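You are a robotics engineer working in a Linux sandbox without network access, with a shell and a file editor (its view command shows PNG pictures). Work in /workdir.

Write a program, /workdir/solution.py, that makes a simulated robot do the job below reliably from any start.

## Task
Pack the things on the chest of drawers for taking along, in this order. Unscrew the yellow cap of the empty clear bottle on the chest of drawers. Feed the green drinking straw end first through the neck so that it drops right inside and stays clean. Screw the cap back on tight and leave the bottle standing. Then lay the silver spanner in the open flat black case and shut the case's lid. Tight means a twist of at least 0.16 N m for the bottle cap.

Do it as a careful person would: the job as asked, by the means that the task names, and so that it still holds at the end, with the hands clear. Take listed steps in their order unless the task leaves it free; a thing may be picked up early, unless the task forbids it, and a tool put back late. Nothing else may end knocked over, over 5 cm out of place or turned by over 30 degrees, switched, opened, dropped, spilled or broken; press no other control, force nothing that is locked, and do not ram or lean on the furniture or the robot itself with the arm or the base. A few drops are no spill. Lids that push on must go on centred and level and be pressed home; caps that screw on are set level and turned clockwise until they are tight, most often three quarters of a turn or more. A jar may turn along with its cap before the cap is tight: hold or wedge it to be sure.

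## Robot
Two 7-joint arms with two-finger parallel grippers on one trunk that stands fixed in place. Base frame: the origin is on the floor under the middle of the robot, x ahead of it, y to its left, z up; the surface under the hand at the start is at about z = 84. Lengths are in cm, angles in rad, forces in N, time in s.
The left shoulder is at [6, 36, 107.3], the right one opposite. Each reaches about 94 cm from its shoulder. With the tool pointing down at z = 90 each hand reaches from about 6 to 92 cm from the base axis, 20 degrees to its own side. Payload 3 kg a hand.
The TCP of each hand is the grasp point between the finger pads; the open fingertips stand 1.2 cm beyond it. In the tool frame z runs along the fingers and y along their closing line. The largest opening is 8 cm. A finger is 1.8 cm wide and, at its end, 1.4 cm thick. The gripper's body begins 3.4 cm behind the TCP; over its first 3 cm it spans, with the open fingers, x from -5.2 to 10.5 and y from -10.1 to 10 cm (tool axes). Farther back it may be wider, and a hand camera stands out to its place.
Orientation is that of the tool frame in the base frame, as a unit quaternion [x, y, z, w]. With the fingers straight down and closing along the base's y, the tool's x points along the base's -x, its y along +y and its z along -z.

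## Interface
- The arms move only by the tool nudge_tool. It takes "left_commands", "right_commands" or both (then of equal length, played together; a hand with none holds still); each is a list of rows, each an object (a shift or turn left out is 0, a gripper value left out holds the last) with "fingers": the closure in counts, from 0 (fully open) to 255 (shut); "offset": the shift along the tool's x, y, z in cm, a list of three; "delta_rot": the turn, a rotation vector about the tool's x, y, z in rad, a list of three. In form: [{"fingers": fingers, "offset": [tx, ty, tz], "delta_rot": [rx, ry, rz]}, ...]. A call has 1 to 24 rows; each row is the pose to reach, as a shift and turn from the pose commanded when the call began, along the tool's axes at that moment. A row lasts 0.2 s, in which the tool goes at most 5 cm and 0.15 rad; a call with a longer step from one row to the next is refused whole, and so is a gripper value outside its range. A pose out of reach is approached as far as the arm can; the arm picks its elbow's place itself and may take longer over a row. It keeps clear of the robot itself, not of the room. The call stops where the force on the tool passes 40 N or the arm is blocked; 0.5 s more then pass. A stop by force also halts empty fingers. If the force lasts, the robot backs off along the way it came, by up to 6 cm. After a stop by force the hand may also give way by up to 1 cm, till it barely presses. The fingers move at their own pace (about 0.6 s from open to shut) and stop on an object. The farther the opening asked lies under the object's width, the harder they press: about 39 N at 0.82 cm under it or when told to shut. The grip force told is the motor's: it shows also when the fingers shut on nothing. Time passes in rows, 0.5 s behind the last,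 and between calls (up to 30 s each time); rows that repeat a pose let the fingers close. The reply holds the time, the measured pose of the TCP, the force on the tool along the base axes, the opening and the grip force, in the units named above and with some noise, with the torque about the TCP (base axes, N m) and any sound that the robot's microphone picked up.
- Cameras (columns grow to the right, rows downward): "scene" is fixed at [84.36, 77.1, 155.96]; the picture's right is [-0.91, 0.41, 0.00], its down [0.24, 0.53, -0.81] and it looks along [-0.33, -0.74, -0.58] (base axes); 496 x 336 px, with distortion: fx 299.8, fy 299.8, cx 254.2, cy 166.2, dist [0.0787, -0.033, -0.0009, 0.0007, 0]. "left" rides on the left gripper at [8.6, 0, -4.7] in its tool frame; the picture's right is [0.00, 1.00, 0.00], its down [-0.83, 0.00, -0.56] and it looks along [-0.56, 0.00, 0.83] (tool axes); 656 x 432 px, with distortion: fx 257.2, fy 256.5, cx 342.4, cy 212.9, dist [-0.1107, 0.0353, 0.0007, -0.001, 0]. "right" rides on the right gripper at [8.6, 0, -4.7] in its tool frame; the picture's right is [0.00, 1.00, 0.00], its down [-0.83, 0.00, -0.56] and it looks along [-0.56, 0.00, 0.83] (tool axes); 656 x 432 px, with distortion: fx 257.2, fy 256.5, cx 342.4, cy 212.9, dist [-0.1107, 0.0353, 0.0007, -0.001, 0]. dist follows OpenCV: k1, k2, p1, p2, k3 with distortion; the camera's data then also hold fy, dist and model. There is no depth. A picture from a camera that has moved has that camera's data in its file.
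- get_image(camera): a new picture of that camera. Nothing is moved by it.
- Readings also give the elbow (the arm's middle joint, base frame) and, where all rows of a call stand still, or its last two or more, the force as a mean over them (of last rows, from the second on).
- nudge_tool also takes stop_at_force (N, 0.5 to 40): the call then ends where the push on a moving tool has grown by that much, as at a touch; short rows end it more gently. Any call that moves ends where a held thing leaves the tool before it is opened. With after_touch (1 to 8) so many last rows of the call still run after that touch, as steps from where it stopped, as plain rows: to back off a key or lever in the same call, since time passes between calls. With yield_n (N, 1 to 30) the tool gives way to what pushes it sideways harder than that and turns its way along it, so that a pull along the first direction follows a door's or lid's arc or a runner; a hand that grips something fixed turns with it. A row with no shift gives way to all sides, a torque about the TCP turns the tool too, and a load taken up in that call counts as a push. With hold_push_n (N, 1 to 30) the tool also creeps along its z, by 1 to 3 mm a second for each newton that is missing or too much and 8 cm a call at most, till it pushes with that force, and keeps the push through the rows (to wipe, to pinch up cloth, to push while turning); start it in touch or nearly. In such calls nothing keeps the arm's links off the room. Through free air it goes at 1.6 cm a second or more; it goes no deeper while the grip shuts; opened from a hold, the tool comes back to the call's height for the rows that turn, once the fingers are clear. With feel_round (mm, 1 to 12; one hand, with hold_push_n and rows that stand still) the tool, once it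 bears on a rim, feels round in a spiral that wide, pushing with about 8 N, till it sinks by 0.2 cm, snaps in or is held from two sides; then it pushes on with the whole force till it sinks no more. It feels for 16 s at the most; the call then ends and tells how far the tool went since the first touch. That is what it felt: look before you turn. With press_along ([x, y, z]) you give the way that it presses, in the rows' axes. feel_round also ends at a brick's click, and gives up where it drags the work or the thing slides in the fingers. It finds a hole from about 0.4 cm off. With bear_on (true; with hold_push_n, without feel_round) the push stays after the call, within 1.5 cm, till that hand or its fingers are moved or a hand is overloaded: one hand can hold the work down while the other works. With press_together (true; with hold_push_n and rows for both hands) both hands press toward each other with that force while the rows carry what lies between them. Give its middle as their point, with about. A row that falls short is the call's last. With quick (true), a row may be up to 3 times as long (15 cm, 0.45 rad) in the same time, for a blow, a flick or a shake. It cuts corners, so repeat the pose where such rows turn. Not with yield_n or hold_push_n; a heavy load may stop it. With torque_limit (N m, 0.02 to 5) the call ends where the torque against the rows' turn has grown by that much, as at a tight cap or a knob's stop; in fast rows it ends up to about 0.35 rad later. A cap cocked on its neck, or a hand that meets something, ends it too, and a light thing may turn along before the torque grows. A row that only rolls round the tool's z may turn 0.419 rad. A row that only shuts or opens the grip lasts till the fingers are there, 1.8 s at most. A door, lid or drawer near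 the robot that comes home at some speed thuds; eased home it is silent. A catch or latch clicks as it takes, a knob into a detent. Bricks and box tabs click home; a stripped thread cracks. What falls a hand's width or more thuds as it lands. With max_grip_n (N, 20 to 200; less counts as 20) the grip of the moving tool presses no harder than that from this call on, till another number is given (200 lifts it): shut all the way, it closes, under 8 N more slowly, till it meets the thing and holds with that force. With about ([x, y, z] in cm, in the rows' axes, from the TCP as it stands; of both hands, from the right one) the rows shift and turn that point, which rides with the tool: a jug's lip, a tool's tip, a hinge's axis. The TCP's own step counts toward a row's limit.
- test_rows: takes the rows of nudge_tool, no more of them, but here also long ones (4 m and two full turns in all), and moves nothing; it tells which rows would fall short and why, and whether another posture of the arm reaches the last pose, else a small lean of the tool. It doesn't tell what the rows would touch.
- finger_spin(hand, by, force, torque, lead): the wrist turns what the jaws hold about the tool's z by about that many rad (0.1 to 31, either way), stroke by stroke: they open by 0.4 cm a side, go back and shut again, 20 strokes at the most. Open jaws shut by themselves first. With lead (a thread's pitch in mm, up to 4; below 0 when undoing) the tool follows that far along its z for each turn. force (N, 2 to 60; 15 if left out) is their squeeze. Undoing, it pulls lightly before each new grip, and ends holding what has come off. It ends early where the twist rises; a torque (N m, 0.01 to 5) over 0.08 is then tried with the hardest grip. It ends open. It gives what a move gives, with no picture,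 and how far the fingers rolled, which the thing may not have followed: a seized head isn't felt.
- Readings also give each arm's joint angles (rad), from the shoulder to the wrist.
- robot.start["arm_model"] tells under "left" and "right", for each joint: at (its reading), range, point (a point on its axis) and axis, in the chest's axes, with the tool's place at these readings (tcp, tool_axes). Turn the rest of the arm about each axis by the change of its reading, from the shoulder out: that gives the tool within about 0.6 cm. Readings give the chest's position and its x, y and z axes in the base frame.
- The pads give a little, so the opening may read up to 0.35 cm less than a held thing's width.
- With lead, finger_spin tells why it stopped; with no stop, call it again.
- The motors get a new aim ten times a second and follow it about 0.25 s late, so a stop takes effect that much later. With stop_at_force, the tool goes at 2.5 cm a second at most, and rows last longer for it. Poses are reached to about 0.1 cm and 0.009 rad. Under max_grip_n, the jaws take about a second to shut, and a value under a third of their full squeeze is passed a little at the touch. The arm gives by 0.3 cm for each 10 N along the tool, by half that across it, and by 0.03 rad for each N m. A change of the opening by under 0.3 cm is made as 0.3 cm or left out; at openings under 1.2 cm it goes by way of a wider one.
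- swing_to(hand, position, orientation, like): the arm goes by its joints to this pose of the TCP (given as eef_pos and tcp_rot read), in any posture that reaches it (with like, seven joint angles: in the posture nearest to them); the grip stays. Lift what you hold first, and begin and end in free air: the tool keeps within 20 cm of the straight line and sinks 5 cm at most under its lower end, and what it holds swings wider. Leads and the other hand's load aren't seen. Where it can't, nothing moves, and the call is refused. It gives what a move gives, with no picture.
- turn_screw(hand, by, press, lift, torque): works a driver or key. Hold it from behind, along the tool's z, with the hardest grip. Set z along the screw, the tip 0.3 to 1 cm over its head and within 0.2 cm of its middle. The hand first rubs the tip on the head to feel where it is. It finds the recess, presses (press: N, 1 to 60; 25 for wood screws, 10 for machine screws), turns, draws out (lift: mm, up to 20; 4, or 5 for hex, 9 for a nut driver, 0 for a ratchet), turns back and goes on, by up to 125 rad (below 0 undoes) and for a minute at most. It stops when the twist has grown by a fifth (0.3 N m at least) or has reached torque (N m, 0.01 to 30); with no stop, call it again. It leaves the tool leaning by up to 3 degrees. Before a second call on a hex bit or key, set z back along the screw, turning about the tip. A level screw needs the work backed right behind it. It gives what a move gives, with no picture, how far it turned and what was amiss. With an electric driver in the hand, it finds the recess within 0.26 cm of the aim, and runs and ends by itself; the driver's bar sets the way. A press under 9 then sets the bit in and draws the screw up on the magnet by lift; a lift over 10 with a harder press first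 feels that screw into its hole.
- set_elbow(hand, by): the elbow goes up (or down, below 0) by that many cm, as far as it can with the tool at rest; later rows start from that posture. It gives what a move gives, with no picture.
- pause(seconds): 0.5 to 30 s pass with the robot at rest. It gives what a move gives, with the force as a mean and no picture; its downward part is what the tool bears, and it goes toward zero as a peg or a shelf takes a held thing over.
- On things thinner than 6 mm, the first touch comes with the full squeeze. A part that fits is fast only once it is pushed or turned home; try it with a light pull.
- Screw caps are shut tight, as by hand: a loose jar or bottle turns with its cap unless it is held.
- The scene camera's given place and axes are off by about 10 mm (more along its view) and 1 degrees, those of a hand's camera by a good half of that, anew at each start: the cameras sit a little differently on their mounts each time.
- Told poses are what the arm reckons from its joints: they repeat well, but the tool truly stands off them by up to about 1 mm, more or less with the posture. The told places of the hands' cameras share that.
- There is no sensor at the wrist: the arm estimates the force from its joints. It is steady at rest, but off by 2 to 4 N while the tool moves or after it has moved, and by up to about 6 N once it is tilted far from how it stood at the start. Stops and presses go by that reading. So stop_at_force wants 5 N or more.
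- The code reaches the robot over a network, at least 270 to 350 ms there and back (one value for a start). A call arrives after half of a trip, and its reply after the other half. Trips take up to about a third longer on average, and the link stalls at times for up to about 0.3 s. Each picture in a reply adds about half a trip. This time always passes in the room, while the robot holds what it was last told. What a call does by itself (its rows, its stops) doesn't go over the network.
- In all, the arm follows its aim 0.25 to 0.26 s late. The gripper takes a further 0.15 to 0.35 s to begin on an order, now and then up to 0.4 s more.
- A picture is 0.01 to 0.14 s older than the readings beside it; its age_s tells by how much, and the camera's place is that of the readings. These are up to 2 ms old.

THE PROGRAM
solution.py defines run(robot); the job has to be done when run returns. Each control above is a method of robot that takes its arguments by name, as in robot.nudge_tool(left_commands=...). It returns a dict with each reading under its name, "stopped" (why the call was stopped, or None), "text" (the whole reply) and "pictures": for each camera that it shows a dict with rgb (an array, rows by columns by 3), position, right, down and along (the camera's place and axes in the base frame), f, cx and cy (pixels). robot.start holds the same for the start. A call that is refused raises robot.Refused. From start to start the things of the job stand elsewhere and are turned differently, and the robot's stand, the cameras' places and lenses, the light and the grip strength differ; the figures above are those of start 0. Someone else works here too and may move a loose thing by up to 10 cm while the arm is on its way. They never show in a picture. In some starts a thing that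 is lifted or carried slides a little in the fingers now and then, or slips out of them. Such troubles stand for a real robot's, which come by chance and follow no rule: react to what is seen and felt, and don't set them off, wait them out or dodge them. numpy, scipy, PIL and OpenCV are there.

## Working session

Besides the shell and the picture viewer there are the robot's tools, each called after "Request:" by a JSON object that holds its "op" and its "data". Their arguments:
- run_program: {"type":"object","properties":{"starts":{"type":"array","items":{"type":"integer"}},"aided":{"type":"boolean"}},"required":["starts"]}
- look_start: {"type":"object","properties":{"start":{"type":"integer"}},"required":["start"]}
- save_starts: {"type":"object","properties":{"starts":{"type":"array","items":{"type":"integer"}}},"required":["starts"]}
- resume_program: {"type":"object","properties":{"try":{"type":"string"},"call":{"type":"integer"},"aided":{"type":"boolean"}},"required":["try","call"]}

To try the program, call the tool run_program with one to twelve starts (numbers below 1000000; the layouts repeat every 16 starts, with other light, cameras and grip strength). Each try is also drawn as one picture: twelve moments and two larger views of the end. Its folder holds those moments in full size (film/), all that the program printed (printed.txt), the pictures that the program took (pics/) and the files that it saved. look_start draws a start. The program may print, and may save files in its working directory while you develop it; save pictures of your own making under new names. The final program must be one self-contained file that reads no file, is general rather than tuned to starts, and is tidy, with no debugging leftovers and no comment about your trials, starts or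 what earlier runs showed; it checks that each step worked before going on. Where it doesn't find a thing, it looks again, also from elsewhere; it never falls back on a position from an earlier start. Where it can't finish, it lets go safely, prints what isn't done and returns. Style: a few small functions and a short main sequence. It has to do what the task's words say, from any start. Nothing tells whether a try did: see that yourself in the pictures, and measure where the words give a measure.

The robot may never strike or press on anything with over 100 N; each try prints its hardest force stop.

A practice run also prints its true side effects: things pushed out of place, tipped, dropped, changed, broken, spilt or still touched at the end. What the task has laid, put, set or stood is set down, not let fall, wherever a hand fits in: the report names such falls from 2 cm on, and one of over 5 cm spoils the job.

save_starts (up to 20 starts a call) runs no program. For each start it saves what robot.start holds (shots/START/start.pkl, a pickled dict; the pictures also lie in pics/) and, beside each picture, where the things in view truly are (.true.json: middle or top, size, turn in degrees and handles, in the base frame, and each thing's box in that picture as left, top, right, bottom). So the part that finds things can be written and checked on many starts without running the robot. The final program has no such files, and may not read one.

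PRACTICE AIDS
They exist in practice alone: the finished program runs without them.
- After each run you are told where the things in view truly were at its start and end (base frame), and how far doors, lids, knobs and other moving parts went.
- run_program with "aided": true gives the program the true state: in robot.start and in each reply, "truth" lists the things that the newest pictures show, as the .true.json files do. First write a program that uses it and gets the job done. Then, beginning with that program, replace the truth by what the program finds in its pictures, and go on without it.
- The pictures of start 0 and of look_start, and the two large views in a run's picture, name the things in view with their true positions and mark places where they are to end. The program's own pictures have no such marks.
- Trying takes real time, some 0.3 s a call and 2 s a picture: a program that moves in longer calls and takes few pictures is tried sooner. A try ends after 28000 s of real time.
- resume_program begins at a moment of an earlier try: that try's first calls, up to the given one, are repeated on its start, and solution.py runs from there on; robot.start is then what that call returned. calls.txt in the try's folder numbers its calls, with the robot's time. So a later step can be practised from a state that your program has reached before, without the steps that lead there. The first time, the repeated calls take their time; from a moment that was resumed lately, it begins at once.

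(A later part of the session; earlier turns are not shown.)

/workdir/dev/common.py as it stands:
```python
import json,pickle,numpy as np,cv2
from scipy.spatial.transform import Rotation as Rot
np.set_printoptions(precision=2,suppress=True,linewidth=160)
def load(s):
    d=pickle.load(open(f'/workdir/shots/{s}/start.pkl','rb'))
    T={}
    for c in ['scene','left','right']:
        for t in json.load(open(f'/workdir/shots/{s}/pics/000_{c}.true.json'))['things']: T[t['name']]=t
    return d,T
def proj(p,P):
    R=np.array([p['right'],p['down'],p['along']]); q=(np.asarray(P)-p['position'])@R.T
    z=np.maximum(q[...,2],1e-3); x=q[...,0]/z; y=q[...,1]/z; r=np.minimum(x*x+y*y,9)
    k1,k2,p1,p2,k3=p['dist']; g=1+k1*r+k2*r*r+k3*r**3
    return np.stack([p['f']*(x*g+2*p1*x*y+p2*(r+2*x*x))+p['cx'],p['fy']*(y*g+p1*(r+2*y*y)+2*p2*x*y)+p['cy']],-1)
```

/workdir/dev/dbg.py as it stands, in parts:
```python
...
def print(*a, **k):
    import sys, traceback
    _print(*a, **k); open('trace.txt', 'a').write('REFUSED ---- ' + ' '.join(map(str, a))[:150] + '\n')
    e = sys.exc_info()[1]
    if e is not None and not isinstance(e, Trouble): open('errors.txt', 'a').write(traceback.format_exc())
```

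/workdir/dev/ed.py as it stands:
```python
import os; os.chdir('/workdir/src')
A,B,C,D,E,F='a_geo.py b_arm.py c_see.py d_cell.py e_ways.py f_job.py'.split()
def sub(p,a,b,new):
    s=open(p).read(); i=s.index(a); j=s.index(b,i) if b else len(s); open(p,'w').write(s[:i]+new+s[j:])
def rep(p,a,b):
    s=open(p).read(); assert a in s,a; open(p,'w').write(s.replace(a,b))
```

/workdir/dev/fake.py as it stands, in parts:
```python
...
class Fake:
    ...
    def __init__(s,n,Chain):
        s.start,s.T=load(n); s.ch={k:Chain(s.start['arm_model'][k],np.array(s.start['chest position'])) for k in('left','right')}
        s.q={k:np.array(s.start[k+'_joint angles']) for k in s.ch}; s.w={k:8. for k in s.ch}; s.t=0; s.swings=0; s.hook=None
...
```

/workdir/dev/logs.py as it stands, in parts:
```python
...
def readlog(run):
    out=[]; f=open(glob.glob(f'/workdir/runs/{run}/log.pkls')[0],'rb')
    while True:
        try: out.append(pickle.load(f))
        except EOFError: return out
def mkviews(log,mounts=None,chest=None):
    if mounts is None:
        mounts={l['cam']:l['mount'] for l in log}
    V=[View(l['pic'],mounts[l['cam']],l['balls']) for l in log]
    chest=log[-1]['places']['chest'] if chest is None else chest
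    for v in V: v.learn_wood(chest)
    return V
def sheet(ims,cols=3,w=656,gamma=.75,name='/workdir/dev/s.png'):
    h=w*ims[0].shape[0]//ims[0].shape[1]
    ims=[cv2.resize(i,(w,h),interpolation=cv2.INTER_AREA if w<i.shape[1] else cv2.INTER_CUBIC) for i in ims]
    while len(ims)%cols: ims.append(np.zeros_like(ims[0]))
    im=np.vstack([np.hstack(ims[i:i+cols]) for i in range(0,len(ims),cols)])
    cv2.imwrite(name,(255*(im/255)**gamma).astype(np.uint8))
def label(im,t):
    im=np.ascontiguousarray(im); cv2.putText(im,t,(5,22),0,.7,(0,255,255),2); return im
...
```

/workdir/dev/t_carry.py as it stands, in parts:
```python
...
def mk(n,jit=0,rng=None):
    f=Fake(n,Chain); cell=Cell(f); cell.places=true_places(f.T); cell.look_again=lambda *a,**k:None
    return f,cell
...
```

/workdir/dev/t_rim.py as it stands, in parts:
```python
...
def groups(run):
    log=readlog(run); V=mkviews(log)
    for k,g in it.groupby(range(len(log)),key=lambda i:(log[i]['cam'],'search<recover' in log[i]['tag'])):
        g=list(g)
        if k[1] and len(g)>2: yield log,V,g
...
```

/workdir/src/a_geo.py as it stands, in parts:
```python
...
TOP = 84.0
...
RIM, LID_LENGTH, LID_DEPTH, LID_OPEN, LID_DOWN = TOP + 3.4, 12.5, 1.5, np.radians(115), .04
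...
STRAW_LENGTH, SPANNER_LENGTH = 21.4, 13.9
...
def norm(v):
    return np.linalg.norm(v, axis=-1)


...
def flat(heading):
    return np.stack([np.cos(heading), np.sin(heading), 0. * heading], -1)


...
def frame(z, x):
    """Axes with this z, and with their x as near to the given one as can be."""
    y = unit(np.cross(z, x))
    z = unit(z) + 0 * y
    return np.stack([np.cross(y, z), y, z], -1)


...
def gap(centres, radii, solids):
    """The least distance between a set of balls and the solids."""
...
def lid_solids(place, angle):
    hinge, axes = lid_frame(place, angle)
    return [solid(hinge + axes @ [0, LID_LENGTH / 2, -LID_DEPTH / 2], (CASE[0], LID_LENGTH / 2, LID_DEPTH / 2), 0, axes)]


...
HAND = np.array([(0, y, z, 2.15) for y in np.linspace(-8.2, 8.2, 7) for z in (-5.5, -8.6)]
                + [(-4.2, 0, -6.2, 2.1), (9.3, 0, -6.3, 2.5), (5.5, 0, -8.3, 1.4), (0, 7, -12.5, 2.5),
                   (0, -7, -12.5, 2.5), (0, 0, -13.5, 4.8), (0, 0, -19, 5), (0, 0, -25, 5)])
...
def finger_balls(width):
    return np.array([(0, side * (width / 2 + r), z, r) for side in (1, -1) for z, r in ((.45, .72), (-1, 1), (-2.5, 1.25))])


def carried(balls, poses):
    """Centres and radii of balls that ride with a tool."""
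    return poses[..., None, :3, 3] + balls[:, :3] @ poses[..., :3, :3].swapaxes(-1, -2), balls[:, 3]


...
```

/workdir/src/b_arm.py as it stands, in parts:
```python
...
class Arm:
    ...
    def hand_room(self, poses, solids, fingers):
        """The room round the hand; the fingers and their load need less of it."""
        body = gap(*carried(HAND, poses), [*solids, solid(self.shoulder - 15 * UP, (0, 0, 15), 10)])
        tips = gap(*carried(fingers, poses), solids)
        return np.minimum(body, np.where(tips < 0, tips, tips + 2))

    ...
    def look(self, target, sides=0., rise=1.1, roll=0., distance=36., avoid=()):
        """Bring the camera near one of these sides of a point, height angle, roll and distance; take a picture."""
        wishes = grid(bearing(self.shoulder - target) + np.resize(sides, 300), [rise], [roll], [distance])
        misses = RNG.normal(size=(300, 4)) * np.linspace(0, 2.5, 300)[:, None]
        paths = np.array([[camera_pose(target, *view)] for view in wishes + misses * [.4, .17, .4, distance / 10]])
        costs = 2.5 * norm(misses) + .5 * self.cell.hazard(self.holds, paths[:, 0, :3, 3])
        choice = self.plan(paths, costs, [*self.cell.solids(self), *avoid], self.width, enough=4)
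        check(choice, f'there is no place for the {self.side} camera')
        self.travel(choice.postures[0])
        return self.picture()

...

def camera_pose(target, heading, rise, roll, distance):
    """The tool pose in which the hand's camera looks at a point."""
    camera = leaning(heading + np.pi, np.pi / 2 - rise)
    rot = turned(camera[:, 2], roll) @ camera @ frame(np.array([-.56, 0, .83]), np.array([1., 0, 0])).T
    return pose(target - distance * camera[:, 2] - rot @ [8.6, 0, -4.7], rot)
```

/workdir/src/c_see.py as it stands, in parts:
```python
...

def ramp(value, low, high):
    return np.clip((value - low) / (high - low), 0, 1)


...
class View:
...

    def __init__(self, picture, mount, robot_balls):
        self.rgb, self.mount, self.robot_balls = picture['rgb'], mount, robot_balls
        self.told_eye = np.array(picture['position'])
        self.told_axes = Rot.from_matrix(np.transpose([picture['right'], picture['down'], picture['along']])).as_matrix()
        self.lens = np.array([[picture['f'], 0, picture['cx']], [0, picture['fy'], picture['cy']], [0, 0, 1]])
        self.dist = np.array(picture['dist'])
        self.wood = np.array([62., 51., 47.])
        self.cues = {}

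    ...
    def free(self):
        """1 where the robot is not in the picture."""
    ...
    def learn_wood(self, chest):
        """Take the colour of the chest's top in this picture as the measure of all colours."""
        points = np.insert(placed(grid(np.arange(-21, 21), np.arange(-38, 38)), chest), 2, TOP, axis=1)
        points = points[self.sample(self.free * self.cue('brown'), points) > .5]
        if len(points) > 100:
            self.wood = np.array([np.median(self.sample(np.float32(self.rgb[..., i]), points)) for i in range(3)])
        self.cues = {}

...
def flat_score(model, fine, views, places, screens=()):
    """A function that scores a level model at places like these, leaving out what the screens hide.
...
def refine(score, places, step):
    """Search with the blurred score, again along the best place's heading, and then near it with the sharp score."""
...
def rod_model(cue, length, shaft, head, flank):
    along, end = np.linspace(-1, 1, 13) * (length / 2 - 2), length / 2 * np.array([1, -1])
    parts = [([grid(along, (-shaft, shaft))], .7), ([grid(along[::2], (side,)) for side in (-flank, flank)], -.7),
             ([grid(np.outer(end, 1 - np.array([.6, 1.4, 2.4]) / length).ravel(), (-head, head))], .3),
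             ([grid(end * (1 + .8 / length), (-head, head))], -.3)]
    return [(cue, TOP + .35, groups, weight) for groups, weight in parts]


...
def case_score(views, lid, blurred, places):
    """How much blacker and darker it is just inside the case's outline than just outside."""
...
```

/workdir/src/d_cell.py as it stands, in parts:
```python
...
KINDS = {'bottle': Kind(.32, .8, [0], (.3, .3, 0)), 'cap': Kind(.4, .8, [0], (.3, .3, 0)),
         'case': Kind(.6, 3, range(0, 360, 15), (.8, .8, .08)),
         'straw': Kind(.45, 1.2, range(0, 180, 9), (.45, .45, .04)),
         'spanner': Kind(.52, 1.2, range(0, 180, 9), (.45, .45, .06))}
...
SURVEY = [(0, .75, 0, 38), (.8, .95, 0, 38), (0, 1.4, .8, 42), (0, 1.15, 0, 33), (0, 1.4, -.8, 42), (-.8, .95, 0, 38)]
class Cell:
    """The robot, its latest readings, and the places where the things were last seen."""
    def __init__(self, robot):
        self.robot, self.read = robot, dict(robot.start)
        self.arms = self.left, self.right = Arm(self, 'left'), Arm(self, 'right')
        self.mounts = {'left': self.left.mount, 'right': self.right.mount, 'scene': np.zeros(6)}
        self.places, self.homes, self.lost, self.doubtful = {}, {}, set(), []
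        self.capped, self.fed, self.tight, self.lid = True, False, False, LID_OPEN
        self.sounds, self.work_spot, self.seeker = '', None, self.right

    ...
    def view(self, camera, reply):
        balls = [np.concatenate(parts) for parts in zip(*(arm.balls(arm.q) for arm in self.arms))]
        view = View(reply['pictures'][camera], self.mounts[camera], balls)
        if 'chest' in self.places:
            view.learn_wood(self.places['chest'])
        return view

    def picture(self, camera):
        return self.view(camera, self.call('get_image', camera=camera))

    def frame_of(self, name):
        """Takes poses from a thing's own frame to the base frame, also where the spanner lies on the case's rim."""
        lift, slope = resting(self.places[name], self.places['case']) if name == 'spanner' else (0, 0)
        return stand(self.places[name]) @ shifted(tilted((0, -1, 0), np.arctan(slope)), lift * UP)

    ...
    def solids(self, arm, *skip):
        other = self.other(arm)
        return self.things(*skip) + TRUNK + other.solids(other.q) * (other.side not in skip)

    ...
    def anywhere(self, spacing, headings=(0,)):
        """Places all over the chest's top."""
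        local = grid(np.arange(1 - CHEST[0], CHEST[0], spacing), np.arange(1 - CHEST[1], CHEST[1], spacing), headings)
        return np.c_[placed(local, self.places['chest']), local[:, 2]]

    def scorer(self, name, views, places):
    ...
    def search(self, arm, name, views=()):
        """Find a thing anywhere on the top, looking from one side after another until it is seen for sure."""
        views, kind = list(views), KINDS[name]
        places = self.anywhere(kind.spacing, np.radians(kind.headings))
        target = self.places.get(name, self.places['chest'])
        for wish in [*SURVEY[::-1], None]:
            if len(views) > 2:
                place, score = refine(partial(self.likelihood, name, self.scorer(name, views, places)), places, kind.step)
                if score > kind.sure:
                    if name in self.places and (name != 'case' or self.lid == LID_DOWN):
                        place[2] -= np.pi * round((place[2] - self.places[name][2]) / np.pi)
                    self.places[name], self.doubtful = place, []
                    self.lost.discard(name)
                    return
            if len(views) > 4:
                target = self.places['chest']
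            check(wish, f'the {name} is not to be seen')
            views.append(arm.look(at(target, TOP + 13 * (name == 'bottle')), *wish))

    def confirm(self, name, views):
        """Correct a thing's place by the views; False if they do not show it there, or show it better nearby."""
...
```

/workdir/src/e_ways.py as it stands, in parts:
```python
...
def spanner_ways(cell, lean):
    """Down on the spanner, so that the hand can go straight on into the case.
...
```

Request:
{"op": "run_program", "data": {"starts": [18,19,20,22,24,25,30,31], "aided": true}}

```text
start 18: the program ran to its end; ended at 266 s after 149 calls; force stops 0; side effects: spanner was dropped, not set down; spanner was let fall 6 cm into its place; picture: runs/048_start18/film.png
truly, at the start (base frame, cm): empty bottle middle [74.8, -8.8, 95.2], turned 48.0 degrees; drinking straw middle [81.1, 17.5, 84.3], turned 135.0 degrees; spare bottle top [74.8, -8.8, 84.4], turned 48.0 degrees; spanner middle [56.7, -1.0, 84.3], turned 127.0 degrees; tool case top [62.8, -23.9, 84.4], turned 147.0 degrees; tool case lid middle [57.2, -32.6, 92.8], turned to 115.0 degrees (shut 0.0, open 115.0); bottle cap middle [74.8, -8.8, 106.0], turned 48.0 degrees
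truly, at the end (base frame, cm): empty bottle middle [74.8, -8.8, 95.2], turned 48.0 degrees; drinking straw middle [81.1, 17.5, 84.3], turned 135.0 degrees; spare bottle top [74.8, -8.8, 84.4], turned 48.0 degrees; spanner middle [62.0, -21.3, 84.7], turned 134.0 degrees; tool case top [63.0, -24.2, 84.4], turned 146.0 degrees; tool case lid middle [57.3, -32.7, 92.8], turned to 115.0 degrees (shut 0.0, open 115.0); bottle cap middle [74.8, -8.8, 106.0], turned 48.0 degrees; tool case middle [63.0, -24.2, 85.7], turned 146.0 degrees
truly, parts that move: tool case lid turns from 0 (shut) to 115 (open) degrees: 115 at the start, 115 to 115 on the way, 115 at the end; desk fan vanes turns from 0 (shut) to 180 (open) degrees: 0 at the start, 0 to 0 on the way, 0 at the end; top chest drawer slides from 0 (shut) to 343 (open) mm: 0 at the start, 0 to 0 on the way, 0 at the end; desk fan speed dial turns from 0 (shut) to 120 (open) degrees: 0 at the start, 0 to 0 on the way, 0 at the end; second chest drawer slides from 0 (shut) to 343 (open) mm: 0 at the start, 0 to 0 on the way, 0 at the end
lay_spanner: the spanner has moved
  true [ 15.4 -21.7 163.6] 0.0 1 seen [ 15.4 -21.7 164.4] [0. 0.] 
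lay_spanner: INJECT
  true [10.3 -6.8 60.4] 0.0 1 seen [10.2 -7.1 60.1] [0. 0.] 
lay_spanner: INJECT
  true [11.7 -7.4 43.9] 0.0 1 seen [11.6 -7.5 43.4] [0. 0.] 
lay_spanner: the spanner has slipped out of the hand
  true [14.7 -7.1 16.5] 0.0 179 seen [14.6 -7.1 16.2] [0. 0.] 
lay_spanner: INJECT
  true [  2.7  -2.1 167.3] 0.4 1 seen [  2.3  -2.1 167.8] [0.4 0. ] 
True

start 19: the program ran to its end; ended at 377 s after 185 calls; force stops 0; side effects: spanner was dropped, not set down; spanner doesn't lie flat; spanner was let fall 6 cm into its place; picture: runs/048_start19/film.png
truly, at the start (base frame, cm): empty bottle middle [58.3, 11.4, 95.2], turned -76.0 degrees; drinking straw middle [77.6, 21.0, 84.3], turned 135.0 degrees; spare bottle top [58.3, 11.4, 84.4], turned -76.0 degrees; spanner middle [44.3, -4.1, 84.3], turned -121.0 degrees; tool case top [67.8, -9.7, 84.4], turned 36.0 degrees; tool case lid middle [61.8, -1.3, 92.8], turned to 115.0 degrees (shut 0.0, open 115.0); bottle cap middle [58.3, 11.4, 106.0], turned -76.0 degrees
truly, at the end (base frame, cm): empty bottle middle [58.3, 11.4, 95.2], turned -76.0 degrees; drinking straw middle [77.6, 21.0, 84.3], turned 135.0 degrees; spare bottle top [58.3, 11.4, 84.4], turned -76.0 degrees; spanner middle [77.1, 0.2, 86.5], turned -158.0 degrees; tool case top [68.1, -9.9, 84.4], turned 33.0 degrees; tool case lid middle [62.6, -1.2, 92.8], turned to 115.0 degrees (shut 0.0, open 115.0); bottle cap middle [58.3, 11.4, 106.0], turned -76.0 degrees; tool case middle [68.1, -9.9, 85.7], turned 33.0 degrees; desk fan plug middle [98.8, -5.5, 104.0], turned -135.0 degrees
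truly, parts that move: tool case lid turns from 0 (shut) to 115 (open) degrees: 115 at the start, 115 to 115 on the way, 115 at the end; desk fan vanes turns from 0 (shut) to 180 (open) degrees: 0 at the start, 0 to 0 on the way, 0 at the end; top chest drawer slides from 0 (shut) to 343 (open) mm: 0 at the start, 0 to 0 on the way, 0 at the end; desk fan speed dial turns from 0 (shut) to 120 (open) degrees: 0 at the start, 0 to 0 on the way, 0 at the end; second chest drawer slides from 0 (shut) to 343 (open) mm: 0 at the start, 0 to 0 on the way, 0 at the end
lay_spanner: INJECT
  true [-14.9   4.   13.9] 2.0 17 seen [-14.6   4.   14.5] [ 1.96 -0.28] 
lay_spanner: INJECT
  true [ 5.5 -0.  66.7] 2.1 15 seen [ 5.8  0.6 64.3] [ 2.01 -0.22] 
lay_spanner: INJECT
  true [ 12.4   3.6 168.8] 2.2 18 seen [ 12.3   3.7 167.4] [2.4  0.35] 
lay_spanner: no hand can get at the spanner
  true [ 12.7   4.1 168.8] 2.2 18 seen [ 12.8   4.  167.7] [2.17 0.33] 
lay_spanner: no hand can get at the spanner
  true [ 12.7   3.6 168.8] 2.2 18 seen [ 12.9   3.7 168.5] [2.17 0.33] 
lay_spanner: no hand can get at the spanner
  true [ 12.8   4.  169.6] 2.2 18 seen [ 12.8   4.  168.5] [2.17 0.33] 
lay_spanner: no hand can get at the spanner
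  true [ 12.7   3.4 167.8] 2.2 18 seen [ 12.9   3.5 167.8] [2.17 0.33] 
lay_spanner: no hand can get at the spanner
False

start 20: the program ran to its end; ended at 372 s after 175 calls; force stops 0; side effects: spanner was dropped, not set down; spanner was let fall 8 cm into its place; picture: runs/048_start20/film.png
truly, at the start (base frame, cm): empty bottle middle [69.3, 3.0, 95.2], turned 24.0 degrees; drinking straw middle [77.6, 21.0, 84.3], turned 135.0 degrees; spare bottle top [69.3, 3.0, 84.4], turned 24.0 degrees; spanner middle [55.2, -2.3, 84.3], turned 41.0 degrees; tool case top [65.5, -15.2, 84.4], turned -55.0 degrees; tool case lid middle [74.0, -9.2, 92.8], turned to 115.0 degrees (shut 0.0, open 115.0); bottle cap middle [69.3, 3.0, 106.0], turned 24.0 degrees
truly, at the end (base frame, cm): empty bottle middle [69.3, 3.0, 95.2], turned 24.0 degrees; drinking straw middle [77.6, 21.0, 84.3], turned 135.0 degrees; spare bottle top [69.3, 3.0, 84.4], turned 24.0 degrees; spanner middle [55.6, -5.9, 85.0], turned 12.0 degrees; tool case top [65.5, -15.2, 84.4], turned -55.0 degrees; tool case lid middle [74.0, -9.2, 92.8], turned to 115.0 degrees (shut 0.0, open 115.0); bottle cap middle [69.3, 3.0, 106.0], turned 24.0 degrees; desk fan vanes middle [95.3, 22.6, 110.5], turned to 0.0 degrees (shut 0.0, open 180.0); tool case middle [65.5, -15.2, 85.7], turned -55.0 degrees; top chest drawer middle [73.9, 11.0, 71.4], slid to 0.0 (shut 0.0, open 34.3); desk fan speed dial middle [92.9, 24.2, 88.7], turned to 0.0 degrees (shut 0.0, open 120.0); desk fan middle [98.7, 20.2, 103.9], turned -125.0 degrees; desk fan plug middle [98.8, -5.5, 104.0], turned -135.0 degrees
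truly, parts that move: tool case lid turns from 0 (shut) to 115 (open) degrees: 115 at the start, 115 to 115 on the way, 115 at the end; desk fan vanes turns from 0 (shut) to 180 (open) degrees: 0 at the start, 0 to 0 on the way, 0 at the end; top chest drawer slides from 0 (shut) to 343 (open) mm: 0 at the start, 0 to 0 on the way, 0 at the end; desk fan speed dial turns from 0 (shut) to 120 (open) degrees: 0 at the start, 0 to 0 on the way, 0 at the end; second chest drawer slides from 0 (shut) to 343 (open) mm: 0 at the start, 0 to 0 on the way, 0 at the end
lay_spanner: INJECT
  true [-13.8   2.5 174. ] 2.1 18 seen [-14.    2.8 174.3] [ 2.  -0.3] 
lay_spanner: INJECT
  true [-13.6  -3.2  67.8] 0.7 90 seen [-11.7  -2.2  41.1] [2.32 0.33] {'spanner'}
lay_spanner: the spanner is not to be seen
  true [-13.6  -3.2  67.8] 0.7 90 seen [-11.7  -2.2  41.1] [2.32 0.33] {'spanner'}
lay_spanner: the spanner is not to be seen
  true [-13.6  -3.2  67.8] 0.7 90 seen [-11.7  -2.2  41.1] [2.32 0.33] {'spanner'}
lay_spanner: the spanner is not to be seen
  true [-13.6  -3.2  67.8] 0.7 90 seen [-11.7  -2.2  41.1] [2.32 0.33] {'spanner'}
lay_spanner: the spanner is not to be seen
  true [-13.6  -3.2  67.8] 0.7 90 seen [-11.7  -2.2  41.1] [2.32 0.33] {'spanner'}
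lay_spanner: the spanner is not to be seen
  true [-13.6  -3.2  67.8] 0.7 90 seen [-11.7  -2.2  41.1] [2.32 0.33] {'spanner'}
lay_spanner: the spanner is not to be seen
False

start 22: the program ran to its end; ended at 458 s after 251 calls; force stops 0; side effects: none; picture: runs/048_start22/film.png
truly, at the start (base frame, cm): empty bottle middle [63.6, 16.3, 95.2], turned 95.0 degrees; drinking straw middle [77.6, 21.0, 84.3], turned 135.0 degrees; spare bottle top [63.6, 16.3, 84.4], turned 95.0 degrees; spanner middle [55.2, 1.3, 84.3], turned 65.0 degrees; tool case top [64.9, -19.9, 84.4], turned 73.0 degrees; tool case lid middle [55.0, -16.9, 92.8], turned to 115.0 degrees (shut 0.0, open 115.0); bottle cap middle [63.6, 16.3, 106.0], turned 95.0 degrees; desk fan vanes middle [95.3, 22.6, 110.5], turned to 0.0 degrees (shut 0.0, open 180.0)
truly, at the end (base frame, cm): empty bottle middle [63.6, 16.3, 95.2], turned 95.0 degrees; drinking straw middle [77.6, 21.0, 84.3], turned 135.0 degrees; spare bottle top [63.6, 16.3, 84.4], turned 95.0 degrees; spanner middle [65.9, -18.0, 84.7], turned 72.0 degrees; tool case top [65.0, -19.8, 84.4], turned 74.0 degrees; tool case lid middle [55.1, -16.9, 92.8], turned to 115.0 degrees (shut 0.0, open 115.0); tool case middle [65.0, -19.8, 85.7], turned 74.0 degrees; desk fan plug middle [98.8, -5.5, 104.0], turned -135.0 degrees; bottle cap middle [63.6, 16.3, 106.0], turned 95.0 degrees; desk fan cord middle [101.4, 0.9, 87.8]
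truly, parts that move: tool case lid turns from 0 (shut) to 115 (open) degrees: 115 at the start, 115 to 115 on the way, 115 at the end; desk fan vanes turns from 0 (shut) to 180 (open) degrees: 0 at the start, 0 to 0 on the way, 0 at the end; top chest drawer slides from 0 (shut) to 343 (open) mm: 0 at the start, 0 to 0 on the way, 0 at the end; desk fan speed dial turns from 0 (shut) to 120 (open) degrees: 0 at the start, 0 to 0 on the way, 0 at the end; second chest drawer slides from 0 (shut) to 343 (open) mm: 0 at the start, 0 to 0 on the way, 0 at the end
lay_spanner: the case is not to be seen
  true [ 17.1   7.  136.4] 22.0 10 seen [ 18.9  14.9 170.6] [0. 0.] {'case'}
lay_spanner: there is no free way for the left arm
  true [ 16.4   7.1 138.3] 22.0 10 seen [ 17.9  15.1 172.5] [0. 0.] 
lay_spanner: stopped (right hand): the held thing left the tool; the commanded pose is now the measured one
  true [-4.9  0.8 23.8] 2.6 88 seen [-4.7  0.6 25.2] [2.09 0.25] 
lay_spanner: INJECT
  true [13.  -4.1 12.2] 1.9 163 seen [12.8 -3.7 10.3] [2.17 0.33] 
lay_spanner: INJECT
  true [  5.3  -4.3 156.6] 2.2 16 seen [  5.2  -4.3 158.4] [ 2.23 -0.28] 
lay_spanner: no hand can get at the spanner
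  true [  5.7  -3.3 158.2] 2.2 16 seen [  5.7  -3.3 159.7] [ 2.35 -0.28] 
lay_spanner: INJECT
  true [ 12.   -1.2 135.8] 1.9 17 seen [ 11.9  -1.3 136.8] [2.17 0.33] 
True

start 24: the program ran to its end; ended at 145 s after 73 calls; force stops 0; side effects: spanner was dropped, not set down; spanner was let fall 8 cm into its place; picture: runs/048_start24/film.png
truly, at the start (base frame, cm): empty bottle middle [85.2, -3.5, 95.2], turned 158.0 degrees; drinking straw middle [77.6, 21.0, 84.3], turned 135.0 degrees; spare bottle top [85.2, -3.5, 84.4], turned 158.0 degrees; spanner middle [57.1, 4.9, 84.3], turned -87.0 degrees; tool case top [65.7, -16.2, 84.4], turned -24.0 degrees; tool case lid middle [69.9, -6.8, 92.8], turned to 115.0 degrees (shut 0.0, open 115.0)
truly, at the end (base frame, cm): empty bottle middle [85.2, -3.5, 95.2], turned 158.0 degrees; drinking straw middle [77.6, 21.0, 84.3], turned 135.0 degrees; spare bottle top [85.2, -3.5, 84.4], turned 158.0 degrees; spanner middle [63.0, -18.1, 84.7], turned 164.0 degrees; tool case top [65.7, -16.2, 84.4], turned -24.0 degrees; tool case lid middle [69.9, -6.8, 92.8], turned to 115.0 degrees (shut 0.0, open 115.0); tool case middle [65.7, -16.2, 85.7], turned -24.0 degrees; bottle cap middle [85.2, -3.5, 106.0], turned 158.0 degrees; desk fan plug middle [98.8, -5.5, 104.0], turned -135.0 degrees
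truly, parts that move: tool case lid turns from 0 (shut) to 115 (open) degrees: 115 at the start, 115 to 115 on the way, 115 at the end; desk fan vanes turns from 0 (shut) to 180 (open) degrees: 0 at the start, 0 to 0 on the way, 0 at the end; top chest drawer slides from 0 (shut) to 343 (open) mm: 0 at the start, 0 to 0 on the way, 0 at the end; desk fan speed dial turns from 0 (shut) to 120 (open) degrees: 0 at the start, 0 to 0 on the way, 0 at the end; second chest drawer slides from 0 (shut) to 343 (open) mm: 0 at the start, 0 to 0 on the way, 0 at the end
lay_spanner: INJECT
  true [-1.9 -2.7  8. ] 0.4 179 seen [-1.6 -2.7  7.9] [0.4 0. ] 
True

start 25: the program ran to its end; ended at 314 s after 154 calls; force stops 0; side effects: spanner was dropped, not set down; spanner was let fall 6 cm into its place; picture: runs/048_start25/film.png
truly, at the start (base frame, cm): empty bottle middle [74.0, -1.5, 95.2], turned -146.0 degrees; drinking straw middle [77.6, 21.0, 84.3], turned 135.0 degrees; spare bottle top [74.0, -1.5, 84.4], turned -146.0 degrees; spanner middle [56.8, -9.6, 84.3], turned -129.0 degrees; tool case top [67.0, -17.5, 84.4], turned -140.0 degrees; tool case lid middle [73.7, -25.4, 92.8], turned to 115.0 degrees (shut 0.0, open 115.0); bottle cap middle [74.0, -1.5, 106.0], turned -146.0 degrees
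truly, at the end (base frame, cm): empty bottle middle [74.0, -1.5, 95.2], turned -146.0 degrees; drinking straw middle [77.6, 21.0, 84.3], turned 135.0 degrees; spare bottle top [74.0, -1.5, 84.4], turned -146.0 degrees; spanner middle [59.1, -12.3, 84.3], turned -144.0 degrees; tool case top [67.1, -17.6, 84.4], turned -140.0 degrees; tool case lid middle [73.7, -25.5, 92.8], turned to 115.0 degrees (shut 0.0, open 115.0); bottle cap middle [74.0, -1.5, 106.0], turned -146.0 degrees; tool case middle [67.1, -17.6, 85.7], turned -140.0 degrees; desk fan plug middle [98.8, -5.5, 104.0], turned -135.0 degrees
truly, parts that move: tool case lid turns from 0 (shut) to 115 (open) degrees: 115 at the start, 115 to 115 on the way, 115 at the end; desk fan vanes turns from 0 (shut) to 180 (open) degrees: 0 at the start, 0 to 0 on the way, 0 at the end; top chest drawer slides from 0 (shut) to 343 (open) mm: 0 at the start, 0 to 0 on the way, 0 at the end; desk fan speed dial turns from 0 (shut) to 120 (open) degrees: 0 at the start, 0 to 0 on the way, 0 at the end; second chest drawer slides from 0 (shut) to 343 (open) mm: 0 at the start, 0 to 0 on the way, 0 at the end
lay_spanner: INJECT
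  true [ -1.1 -13.1 168.8] 0.0 179 seen [ -1.2 -13.  167.8] [0. 0.] 
lay_spanner: INJECT
  true [  2.8  -9.7 175.1] 0.0 179 seen [  2.7  -9.7 174.3] [0. 0.] 
lay_spanner: no hand can get at the spanner
  true [  2.7  -9.5 176.4] 0.0 179 seen [  2.6  -9.5 175. ] [0. 0.] 
lay_spanner: no hand can get at the spanner
  true [  2.7  -9.5 176.3] 0.0 179 seen [  2.6  -9.5 175.4] [0. 0.] 
lay_spanner: no hand can get at the spanner
  true [  2.6  -9.4 176.1] 0.0 179 seen [  2.5  -9.4 174.7] [0. 0.] 
lay_spanner: no hand can get at the spanner
  true [  2.5  -9.6 175.7] 0.0 179 seen [  2.5  -9.6 174.9] [0. 0.] 
lay_spanner: no hand can get at the spanner
  true [  2.6  -9.5 176.5] 0.0 179 seen [  2.5  -9.5 175.2] [0. 0.] 
lay_spanner: no hand can get at the spanner
False

start 30: the program ran to its end; ended at 355 s after 192 calls; force stops 0; side effects: none; picture: runs/048_start30/film.png
truly, at the start (base frame, cm): empty bottle middle [81.1, 12.0, 95.2], turned -22.0 degrees; drinking straw middle [77.6, 28.1, 84.3], turned 135.0 degrees; spare bottle top [81.1, 12.0, 84.4], turned -22.0 degrees; spanner middle [59.9, 16.3, 84.3], turned -88.0 degrees; tool case top [68.9, -4.0, 84.4], turned 166.0 degrees; tool case lid middle [66.4, -14.0, 92.8], turned to 115.0 degrees (shut 0.0, open 115.0)
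truly, at the end (base frame, cm): empty bottle middle [81.1, 12.0, 95.2], turned -22.0 degrees; drinking straw middle [77.6, 28.1, 84.3], turned 135.0 degrees; spare bottle top [81.1, 12.0, 84.4], turned -22.0 degrees; spanner middle [69.8, -2.5, 84.7], turned -12.0 degrees; tool case top [68.9, -4.0, 84.4], turned 167.0 degrees; tool case lid middle [66.5, -14.0, 92.8], turned to 115.0 degrees (shut 0.0, open 115.0); tool case middle [68.9, -4.0, 85.7], turned 167.0 degrees; bottle cap middle [81.1, 12.0, 106.0], turned -22.0 degrees; desk fan plug middle [98.8, 1.6, 104.0], turned -135.0 degrees; top chest drawer middle [73.9, 18.0, 71.4], slid to 0.0 (shut 0.0, open 34.3); desk fan cord middle [101.4, 7.9, 87.8]; desk fan middle [98.7, 27.3, 103.9], turned -125.0 degrees; desk fan vanes middle [95.3, 29.7, 110.5], turned to 0.0 degrees (shut 0.0, open 180.0); desk fan speed dial middle [92.9, 31.3, 88.7], turned to 0.0 degrees (shut 0.0, open 120.0)
truly, parts that move: tool case lid turns from 0 (shut) to 115 (open) degrees: 115 at the start, 115 to 115 on the way, 115 at the end; desk fan vanes turns from 0 (shut) to 180 (open) degrees: 0 at the start, 0 to 0 on the way, 0 at the end; top chest drawer slides from 0 (shut) to 343 (open) mm: 0 at the start, 0 to 0 on the way, 0 at the end; desk fan speed dial turns from 0 (shut) to 120 (open) degrees: 0 at the start, 0 to 0 on the way, 0 at the end; second chest drawer slides from 0 (shut) to 343 (open) mm: 0 at the start, 0 to 0 on the way, 0 at the end
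lay_spanner: the spanner has moved
  true [  7.  -23.9  99. ] 0.0 1 seen [  7.  -24.1 100. ] [0. 0.] 
lay_spanner: INJECT
  true [  3.1 -12.1 163.6] 0.0 179 seen [  3.  -12.  162.9] [0. 0.] 
lay_spanner: INJECT
  true [14.3 -6.7 21.8] 0.0 1 seen [14.2 -6.9 21.3] [0. 0.] 
lay_spanner: stopped in row 6 (right hand): the held thing left the tool; the commanded pose is now the measured one
  true [14.8 -5.9 13.9] 0.0 1 seen [14.7 -6.1 13.6] [0. 0.] 
lay_spanner: INJECT
  true [16.5  2.7 95.2] 0.0 1 seen [16.7  2.5 94.6] [0. 0.] 
lay_spanner: stopped in row 6 (right hand): the held thing left the tool; the commanded pose is now the measured one
  true [ 16.7   2.7 111.7] 0.0 1 seen [ 16.8   2.6 110.7] [0. 0.] 
True

start 31: the program ran to its end; ended at 263 s after 137 calls; force stops 0; side effects: none; picture: runs/048_start31/film.png
truly, at the start (base frame, cm): empty bottle middle [70.4, 9.8, 95.2], turned 35.0 degrees; drinking straw middle [74.0, 24.5, 84.3], turned 135.0 degrees; spare bottle top [70.4, 9.8, 84.4], turned 35.0 degrees; spanner middle [43.6, 4.7, 84.3], turned -104.0 degrees; tool case top [57.1, -15.1, 84.4], turned 122.0 degrees; tool case lid middle [48.4, -20.6, 92.8], turned to 115.0 degrees (shut 0.0, open 115.0); bottle cap middle [70.4, 9.8, 106.0], turned 35.0 degrees; desk fan vanes middle [91.7, 26.1, 110.5], turned to 0.0 degrees (shut 0.0, open 180.0)
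truly, at the end (base frame, cm): empty bottle middle [70.4, 9.8, 95.2], turned 35.0 degrees; drinking straw middle [74.0, 24.5, 84.3], turned 135.0 degrees; spare bottle top [70.4, 9.8, 84.4], turned 35.0 degrees; spanner middle [59.3, -14.9, 84.7], turned -58.0 degrees; tool case top [57.1, -15.1, 84.4], turned 122.0 degrees; tool case lid middle [48.4, -20.6, 92.8], turned to 115.0 degrees (shut 0.0, open 115.0); tool case middle [57.1, -15.1, 85.7], turned 122.0 degrees; bottle cap middle [70.4, 9.8, 106.0], turned 35.0 degrees; desk fan plug middle [95.3, -1.9, 104.0], turned -135.0 degrees; top chest drawer middle [70.3, 14.5, 71.4], slid to 0.0 (shut 0.0, open 34.3); desk fan cord middle [97.8, 4.4, 87.8]
truly, parts that move: tool case lid turns from 0 (shut) to 115 (open) degrees: 115 at the start, 115 to 115 on the way, 115 at the end; desk fan vanes turns from 0 (shut) to 180 (open) degrees: 0 at the start, 0 to 0 on the way, 0 at the end; top chest drawer slides from 0 (shut) to 343 (open) mm: 0 at the start, 0 to 0 on the way, 0 at the end; desk fan speed dial turns from 0 (shut) to 120 (open) degrees: 0 at the start, 0 to 0 on the way, 0 at the end; second chest drawer slides from 0 (shut) to 343 (open) mm: 0 at the start, 0 to 0 on the way, 0 at the end
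lay_spanner: INJECT
  true [15.5 -2.  56.4] 0.0 179 seen [15.5 -1.9 55.7] [0. 0.] 
lay_spanner: INJECT
  true [ 13.3   3.8 165.8] 2.1 17 seen [ 13.4   3.8 166.4] [2.11 0.3 ] 
lay_spanner: INJECT
  true [  5.8  -9.3 175.6] 0.0 1 seen [  5.7  -9.3 175.9] [0. 0.] 
True
```

```bash
cd /workdir/dev && cat > t_c.py <<'E'
from logs import *
from fake import *
log=readlog('048_start22'); V=mkviews(log); t=log[15]['truth']['tool case/top']; tp=np.r_[t['top'][:2],np.radians(t['yaw'])]
for i in range(15,27):
    print(i,log[i]['tag'][:25],log[i]['places']['case']-tp,case_score([V[i]],LID_OPEN,False,tp[None]),V[i].wood)
print(case_score(V[20:26],LID_OPEN,False,tp[None]),case_score(V[:15],LID_OPEN,False,tp[None]))
sheet([label(np.uint8(V[i].rgb[:,:,::-1]*(.6+.4*V[i].free[...,None])),str(i)) for i in (15,18,19,20,21,23)],3,480)
E
python t_c.py
```

```text
15 look<pick_spanner<lay_spa [ 0.06 -0.17 -0.01] [0.55] [80.38 68.32 63.45]
16 look<search<look_again<pi [ 0.06 -0.17 -0.01] [0.39] [74.31 61.32 57.06]
17 look<search<look_again<pi [ 0.06 -0.17 -0.01] [0.55] [72.91 61.7  57.56]
18 look<search<look_again<pi [ 0.06 -0.17 -0.01] [0.51] [75.27 64.11 59.93]
19 look_again<approach<new<p [ 0.31 -0.66  0.03] [0.31] [75.87 62.62 58.8 ]
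20 look_again<approach<new<p [ 0.31 -0.66  0.03] [0.] [78.21 65.25 63.53]
21 look_again<approach<new<l [ 0.31 -0.66  0.03] [0.29] [62. 51. 47.]
22 look<search<look_again<ap [ 0.31 -0.66  0.03] [0.38] [70.12 57.71 53.57]
23 look<search<look_again<ap [ 0.31 -0.66  0.03] [0.09] [77.45 66.09 60.73]
24 look<search<look_again<ap [ 0.31 -0.66  0.03] [0.5] [84.98 71.98 67.72]
25 look<search<look_again<ap [ 0.31 -0.66  0.03] [0.23] [79.52 67.11 62.24]
26 look<search<look_again<ap [ 0.31 -0.66  0.03] [0.23] [71.18 59.73 56.08]
[0.34] [0.69]
```

View /workdir/dev/s.png

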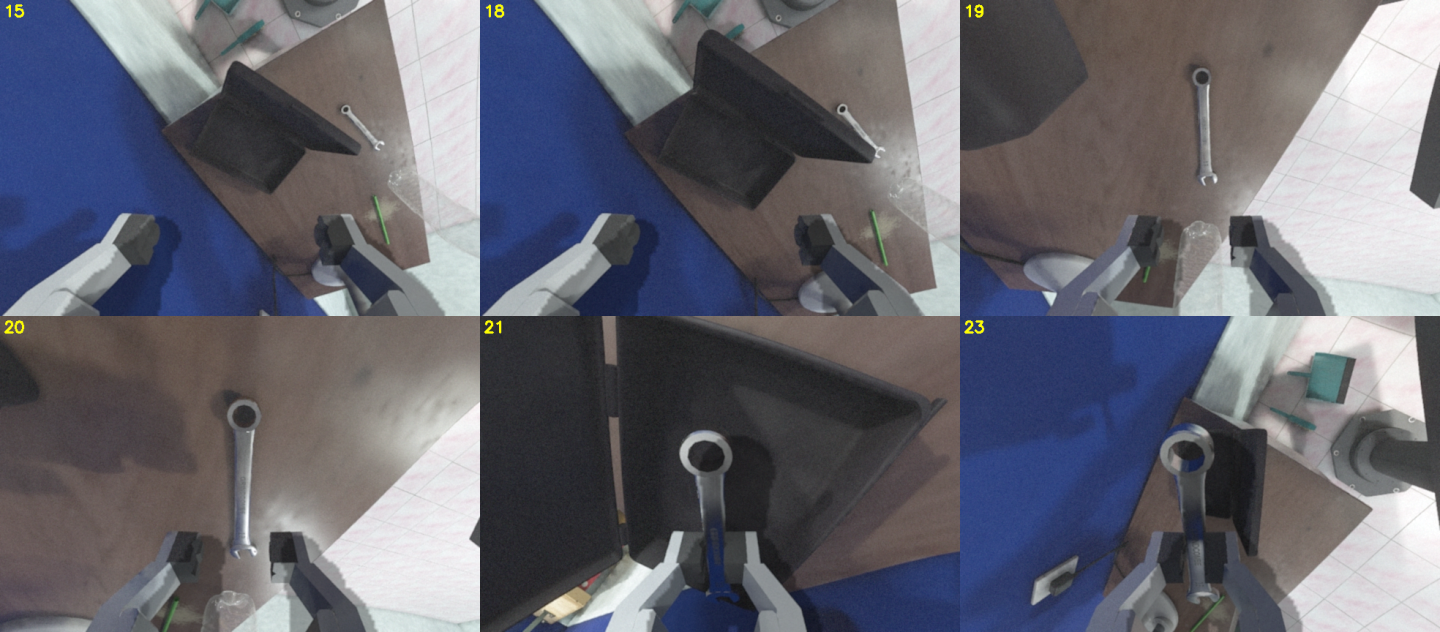

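```bash
cd /workdir/dev && cat > e5.py <<'E'
from ed import *
rep(C, "def __init__(self, picture, mount, robot_balls):\n        self.rgb, self.mount, self.robot_balls = picture['rgb'], mount, robot_balls", "def __init__(self, picture, mount, robot_balls, wood=WOOD):\n        self.rgb, self.mount, self.robot_balls, self.wood = picture['rgb'], mount, robot_balls, wood")
rep(C, "        self.wood = np.array([62., 51., 47.])\n", "")
rep(C, "def ramp(", "WOOD = np.array([62., 51., 47.])\n\n\ndef ramp(")
rep(D, "self.mounts[camera], balls)\n        if 'chest' in self.places:\n            view.learn_wood(self.places['chest'])\n", "self.mounts[camera], balls, np.median(self.woods[camera], 0))\n        if 'chest' in self.places:\n            view.learn_wood(self.places['chest'])\n            self.woods[camera].append(view.wood)\n")
rep(D, "        self.places, self.homes,", "        self.woods = {camera: [WOOD] for camera in self.mounts}\n        self.places, self.homes,")
E
python e5.py; python - <<'E'
s=open('logs.py').read()
s=s.replace("    for v in V: v.learn_wood(chest)\n","    W={}\n    for v,l in zip(V,log):\n        w=W.setdefault(l['cam'],[WOOD]); v.wood=np.median(w,0); v.learn_wood(chest); w.append(v.wood)\n")
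open('logs.py','w').write(s)
E
cat > mk_case.py <<'E'
from logs import *
out=[]
for r in sorted(glob.glob('/workdir/runs/037_*/log.pkls')+glob.glob('/workdir/runs/04[78]_*/log.pkls')+glob.glob('/workdir/runs/035_*/log.pkls')):
    run=r.split('/')[-2]; log=readlog(run); V=mkviews(log)
    for i,l in enumerate(log):
        tag=l['tag'].replace('new<','')
        kind={'look<pick_span':'pre','look_again<approach<lay_sp':'low','look_again<approach<lower':'lid','look_again<approach<latch':'latch'}
        k=next((v for a,v in kind.items() if tag.startswith(a)),None)
        if k and not (k=='low' and run<'036'):
            T=l['truth']; t=max((T[n] for n in ('tool case/top','tool case') if n in T),key=lambda t:t['t']); V[i].cues={}
            out.append(dict(run=run,i=i,kind=k,view=V[i],places=l['places'],lid=l['lid'],true=np.r_[t.get('top',t.get('centre'))[:2],np.radians(t['yaw'])]))
pickle.dump(out,open('case.pkl','wb')); print(len(out))
E
python mk_case.py
cat > t_case.py <<'E'
from logs import *
from fake import *
D=pickle.load(open('case.pkl','rb')); cell=Cell(Fake(3,Chain)); rng=np.random.default_rng(0)
for kind in sys.argv[1:]:
    R=[]; bad=[]
    for d in [d for d in D if d['kind']==kind][::1+(kind=='low')*2]:
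        cell.places=dict(d['places']); cell.lid=d['lid']; e0=norm(cell.places['case'][:2]-d['true'][:2])
        ok=cell.confirm('case',[d['view']]); s=case_score([d['view']],d['lid'],False,cell.places['case'][None])[0]; e1=norm(cell.places['case'][:2]-d['true'][:2])
        if not ok: bad.append(f"{d['run']}:{d['i']}:{s:.2f}")
        cell.places['case']=d['true']+rng.uniform(3,10)*flat(rng.uniform(0,7)); miss=cell.confirm('case',[d['view']]) and norm(cell.places['case'][:2]-d['true'][:2])>1.5
        R.append((ok,s,e0,e1,miss))
    R=np.array(R,float); print(kind,len(R),'false',bad,'missed',R[:,4].sum(),'score',np.percentile(R[:,1],[0,10,50]),'err before',np.percentile(R[:,2],[50,90,100]),'after',np.percentile(R[:,3],[50,90,100]))
E
python t_case.py pre latch & python t_case.py low lid; wait
```

```text
252
low 31 false ['048_start22:33:0.52'] missed 8.0 score [0.52 0.53 0.64] err before [0.39 0.73 1.08] after [0.44 0.87 1.42]
lid 39 false ['037_start61:56:0.46', '037_start64:44:0.42'] missed 1.0 score [0.42 0.69 0.77] err before [0.33 0.93 6.53] after [0.31 0.93 5.14]
pre 83 false ['048_start22:15:0.59', '048_start22:42:0.53'] missed 2.0 score [0.53 0.65 0.73] err before [0.29 0.76 1.4 ] after [0.3  0.49 1.03]
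latch 39 false ['035_start49:60:0.45', '035_start49:64:0.46'] missed 2.0 score [0.45 0.67 0.71] err before [0.23 0.44 2.93] after [0.28 0.48 2.93]
```

```bash
cd /workdir/dev && cat > e6.py <<'E'
from ed import *
rep(B, "paths = np.array([[camera_pose(target, *view)] for view in", "aside = .5 * (self.holds == 'spanner')\n        paths = np.array([[camera_pose(target, *view, aside)] for view in")
rep(B, '''def camera_pose(target, heading, rise, roll, distance):
    """The tool pose in which the hand's camera looks at a point."""''', '''def camera_pose(target, heading, rise, roll, distance, aside):
    """The tool pose in which the hand's camera looks at a point; aside moves that point out from behind a load."""''')
rep(B, "frame(np.array([-.56, 0, .83])", "frame(np.array([-.56, aside, .83])")
rep(D, "for wish in [*SURVEY[::-1], None]:", "for wish, strictness in zip([*SURVEY[::-1], None], (1, 1, 1, 1, .95, .9, .85)):")
rep(D, "                if score > kind.sure:", "                if score > strictness * kind.sure:")
E
python e6.py; cat > t_edge.py <<'E'
from t_rim import *
EDGE=[(c,TOP+1.05,g,w) for c,_,g,w in rod_model('steel',SPANNER_LENGTH,.1,.15,1.4)]
ims=[]
for run in sys.argv[1:]:
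    for n,(log,V,g) in enumerate(groups(run)):
        if n>3: break
        cell=Cell(Fake(3,Chain)); cell.places=dict(log[g[0]]['places']); kind=KINDS['spanner']; t=log[g[-1]]['truth']['spanner']
        places=cell.anywhere(kind.spacing,np.radians(kind.headings)); tp=np.r_[t['centre'][:2],np.radians(t['yaw'])]; out=[]
        for k in sorted({3,min(len(g),6)}):
          views=[V[i] for i in g[:k]]
          for sc in (cell.scorer('spanner',views,places),flat_score(EDGE,.15,views,places,lid_solids(cell.places['case'],LID_OPEN))):
            p,s=refine(partial(cell.likelihood,'spanner',sc),places,kind.step); out.append(f'{s:.2f} off {norm(p[:2]-tp[:2]):.1f}')
        print(run,g[0],log[g[0]]['cam'],'tilt',t['tilt'],' | '.join(out),flush=True)
E
python t_edge.py 048_start20 & python t_edge.py 048_start25 048_start31 > t0.txt; wait; cat t0.txt
cat > t_plan.py <<'E'
from t_carry import *
log=readlog('048_start25'); f,cell=mk(9); cell.places=dict(log[-1]['places']); print(cell.places['spanner'],cell.places['bottle'])
for lean in (0,.3,-.3,.6,-.6):
    o=spanner_ways(cell,lean); P=cell.frame_of('spanner')@o.paths; S=cell.solids(cell.right,'spanner','left')
    print(lean,cell.right.hand_room(P,S,finger_balls(3.3)).max(0), gap(*carried(finger_balls(3.3),P[:,3]),S).max(),gap(*carried(HAND,P[:,3]),S).max())
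E
python t_plan.py
```

```text
048_start20 20 right tilt 18 0.91 off 0.4 | 0.81 off 0.8
048_start20 28 right tilt 90 0.42 off 30.9 | 0.75 off 0.2 | 0.42 off 30.9 | 0.68 off 0.2
048_start20 34 left tilt 90 0.42 off 0.3 | 0.84 off 0.1 | 0.33 off 0.4 | 0.71 off 0.1
048_start20 40 right tilt 90 0.43 off 30.7 | 0.46 off 30.0 | 0.43 off 30.7 | 0.46 off 30.2
048_start25 20 right tilt 179 0.92 off 0.1 | 0.86 off 0.1
048_start25 28 right tilt 179 0.91 off 0.1 | 0.84 off 0.1
048_start25 32 left tilt 179 0.94 off 0.1 | 0.88 off 0.4
048_start25 36 right tilt 179 0.93 off 0.1 | 0.85 off 0.2
048_start31 20 right tilt 179 0.90 off 0.2 | 0.84 off 0.6
048_start31 28 right tilt 17 0.94 off 0.1 | 0.80 off 0.3
048_start31 36 right tilt 1 0.88 off 0.1 | 0.83 off 0.5
[ 59.21 -12.23   3.75] [74.06 -1.48  0.  ]
0 [10.84  3.18  2.3  -0.46  4.09  3.9   1.96  4.57  9.42] -0.4639388546145954 1.385793889200107
0.3 [10.75  3.38  2.46 -0.33  4.15  3.9   1.89  4.62 11.33] -0.3311341554711238 1.3589706147372724
-0.3 [10.75  3.38  2.46 -0.33  4.23  3.91  2.06  4.75  7.77] -0.33113415547112746 1.3589706147372724
0.6 [10.    3.39  1.54 -0.37  2.75  2.43  0.83  3.42 11.04] -0.3702656876781354 -0.05387418810291189
-0.6 [10.    3.51  2.46 -0.37  3.85  3.54  1.36  4.39 10.44] -0.3702656876781354 0.7598662216638878
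```

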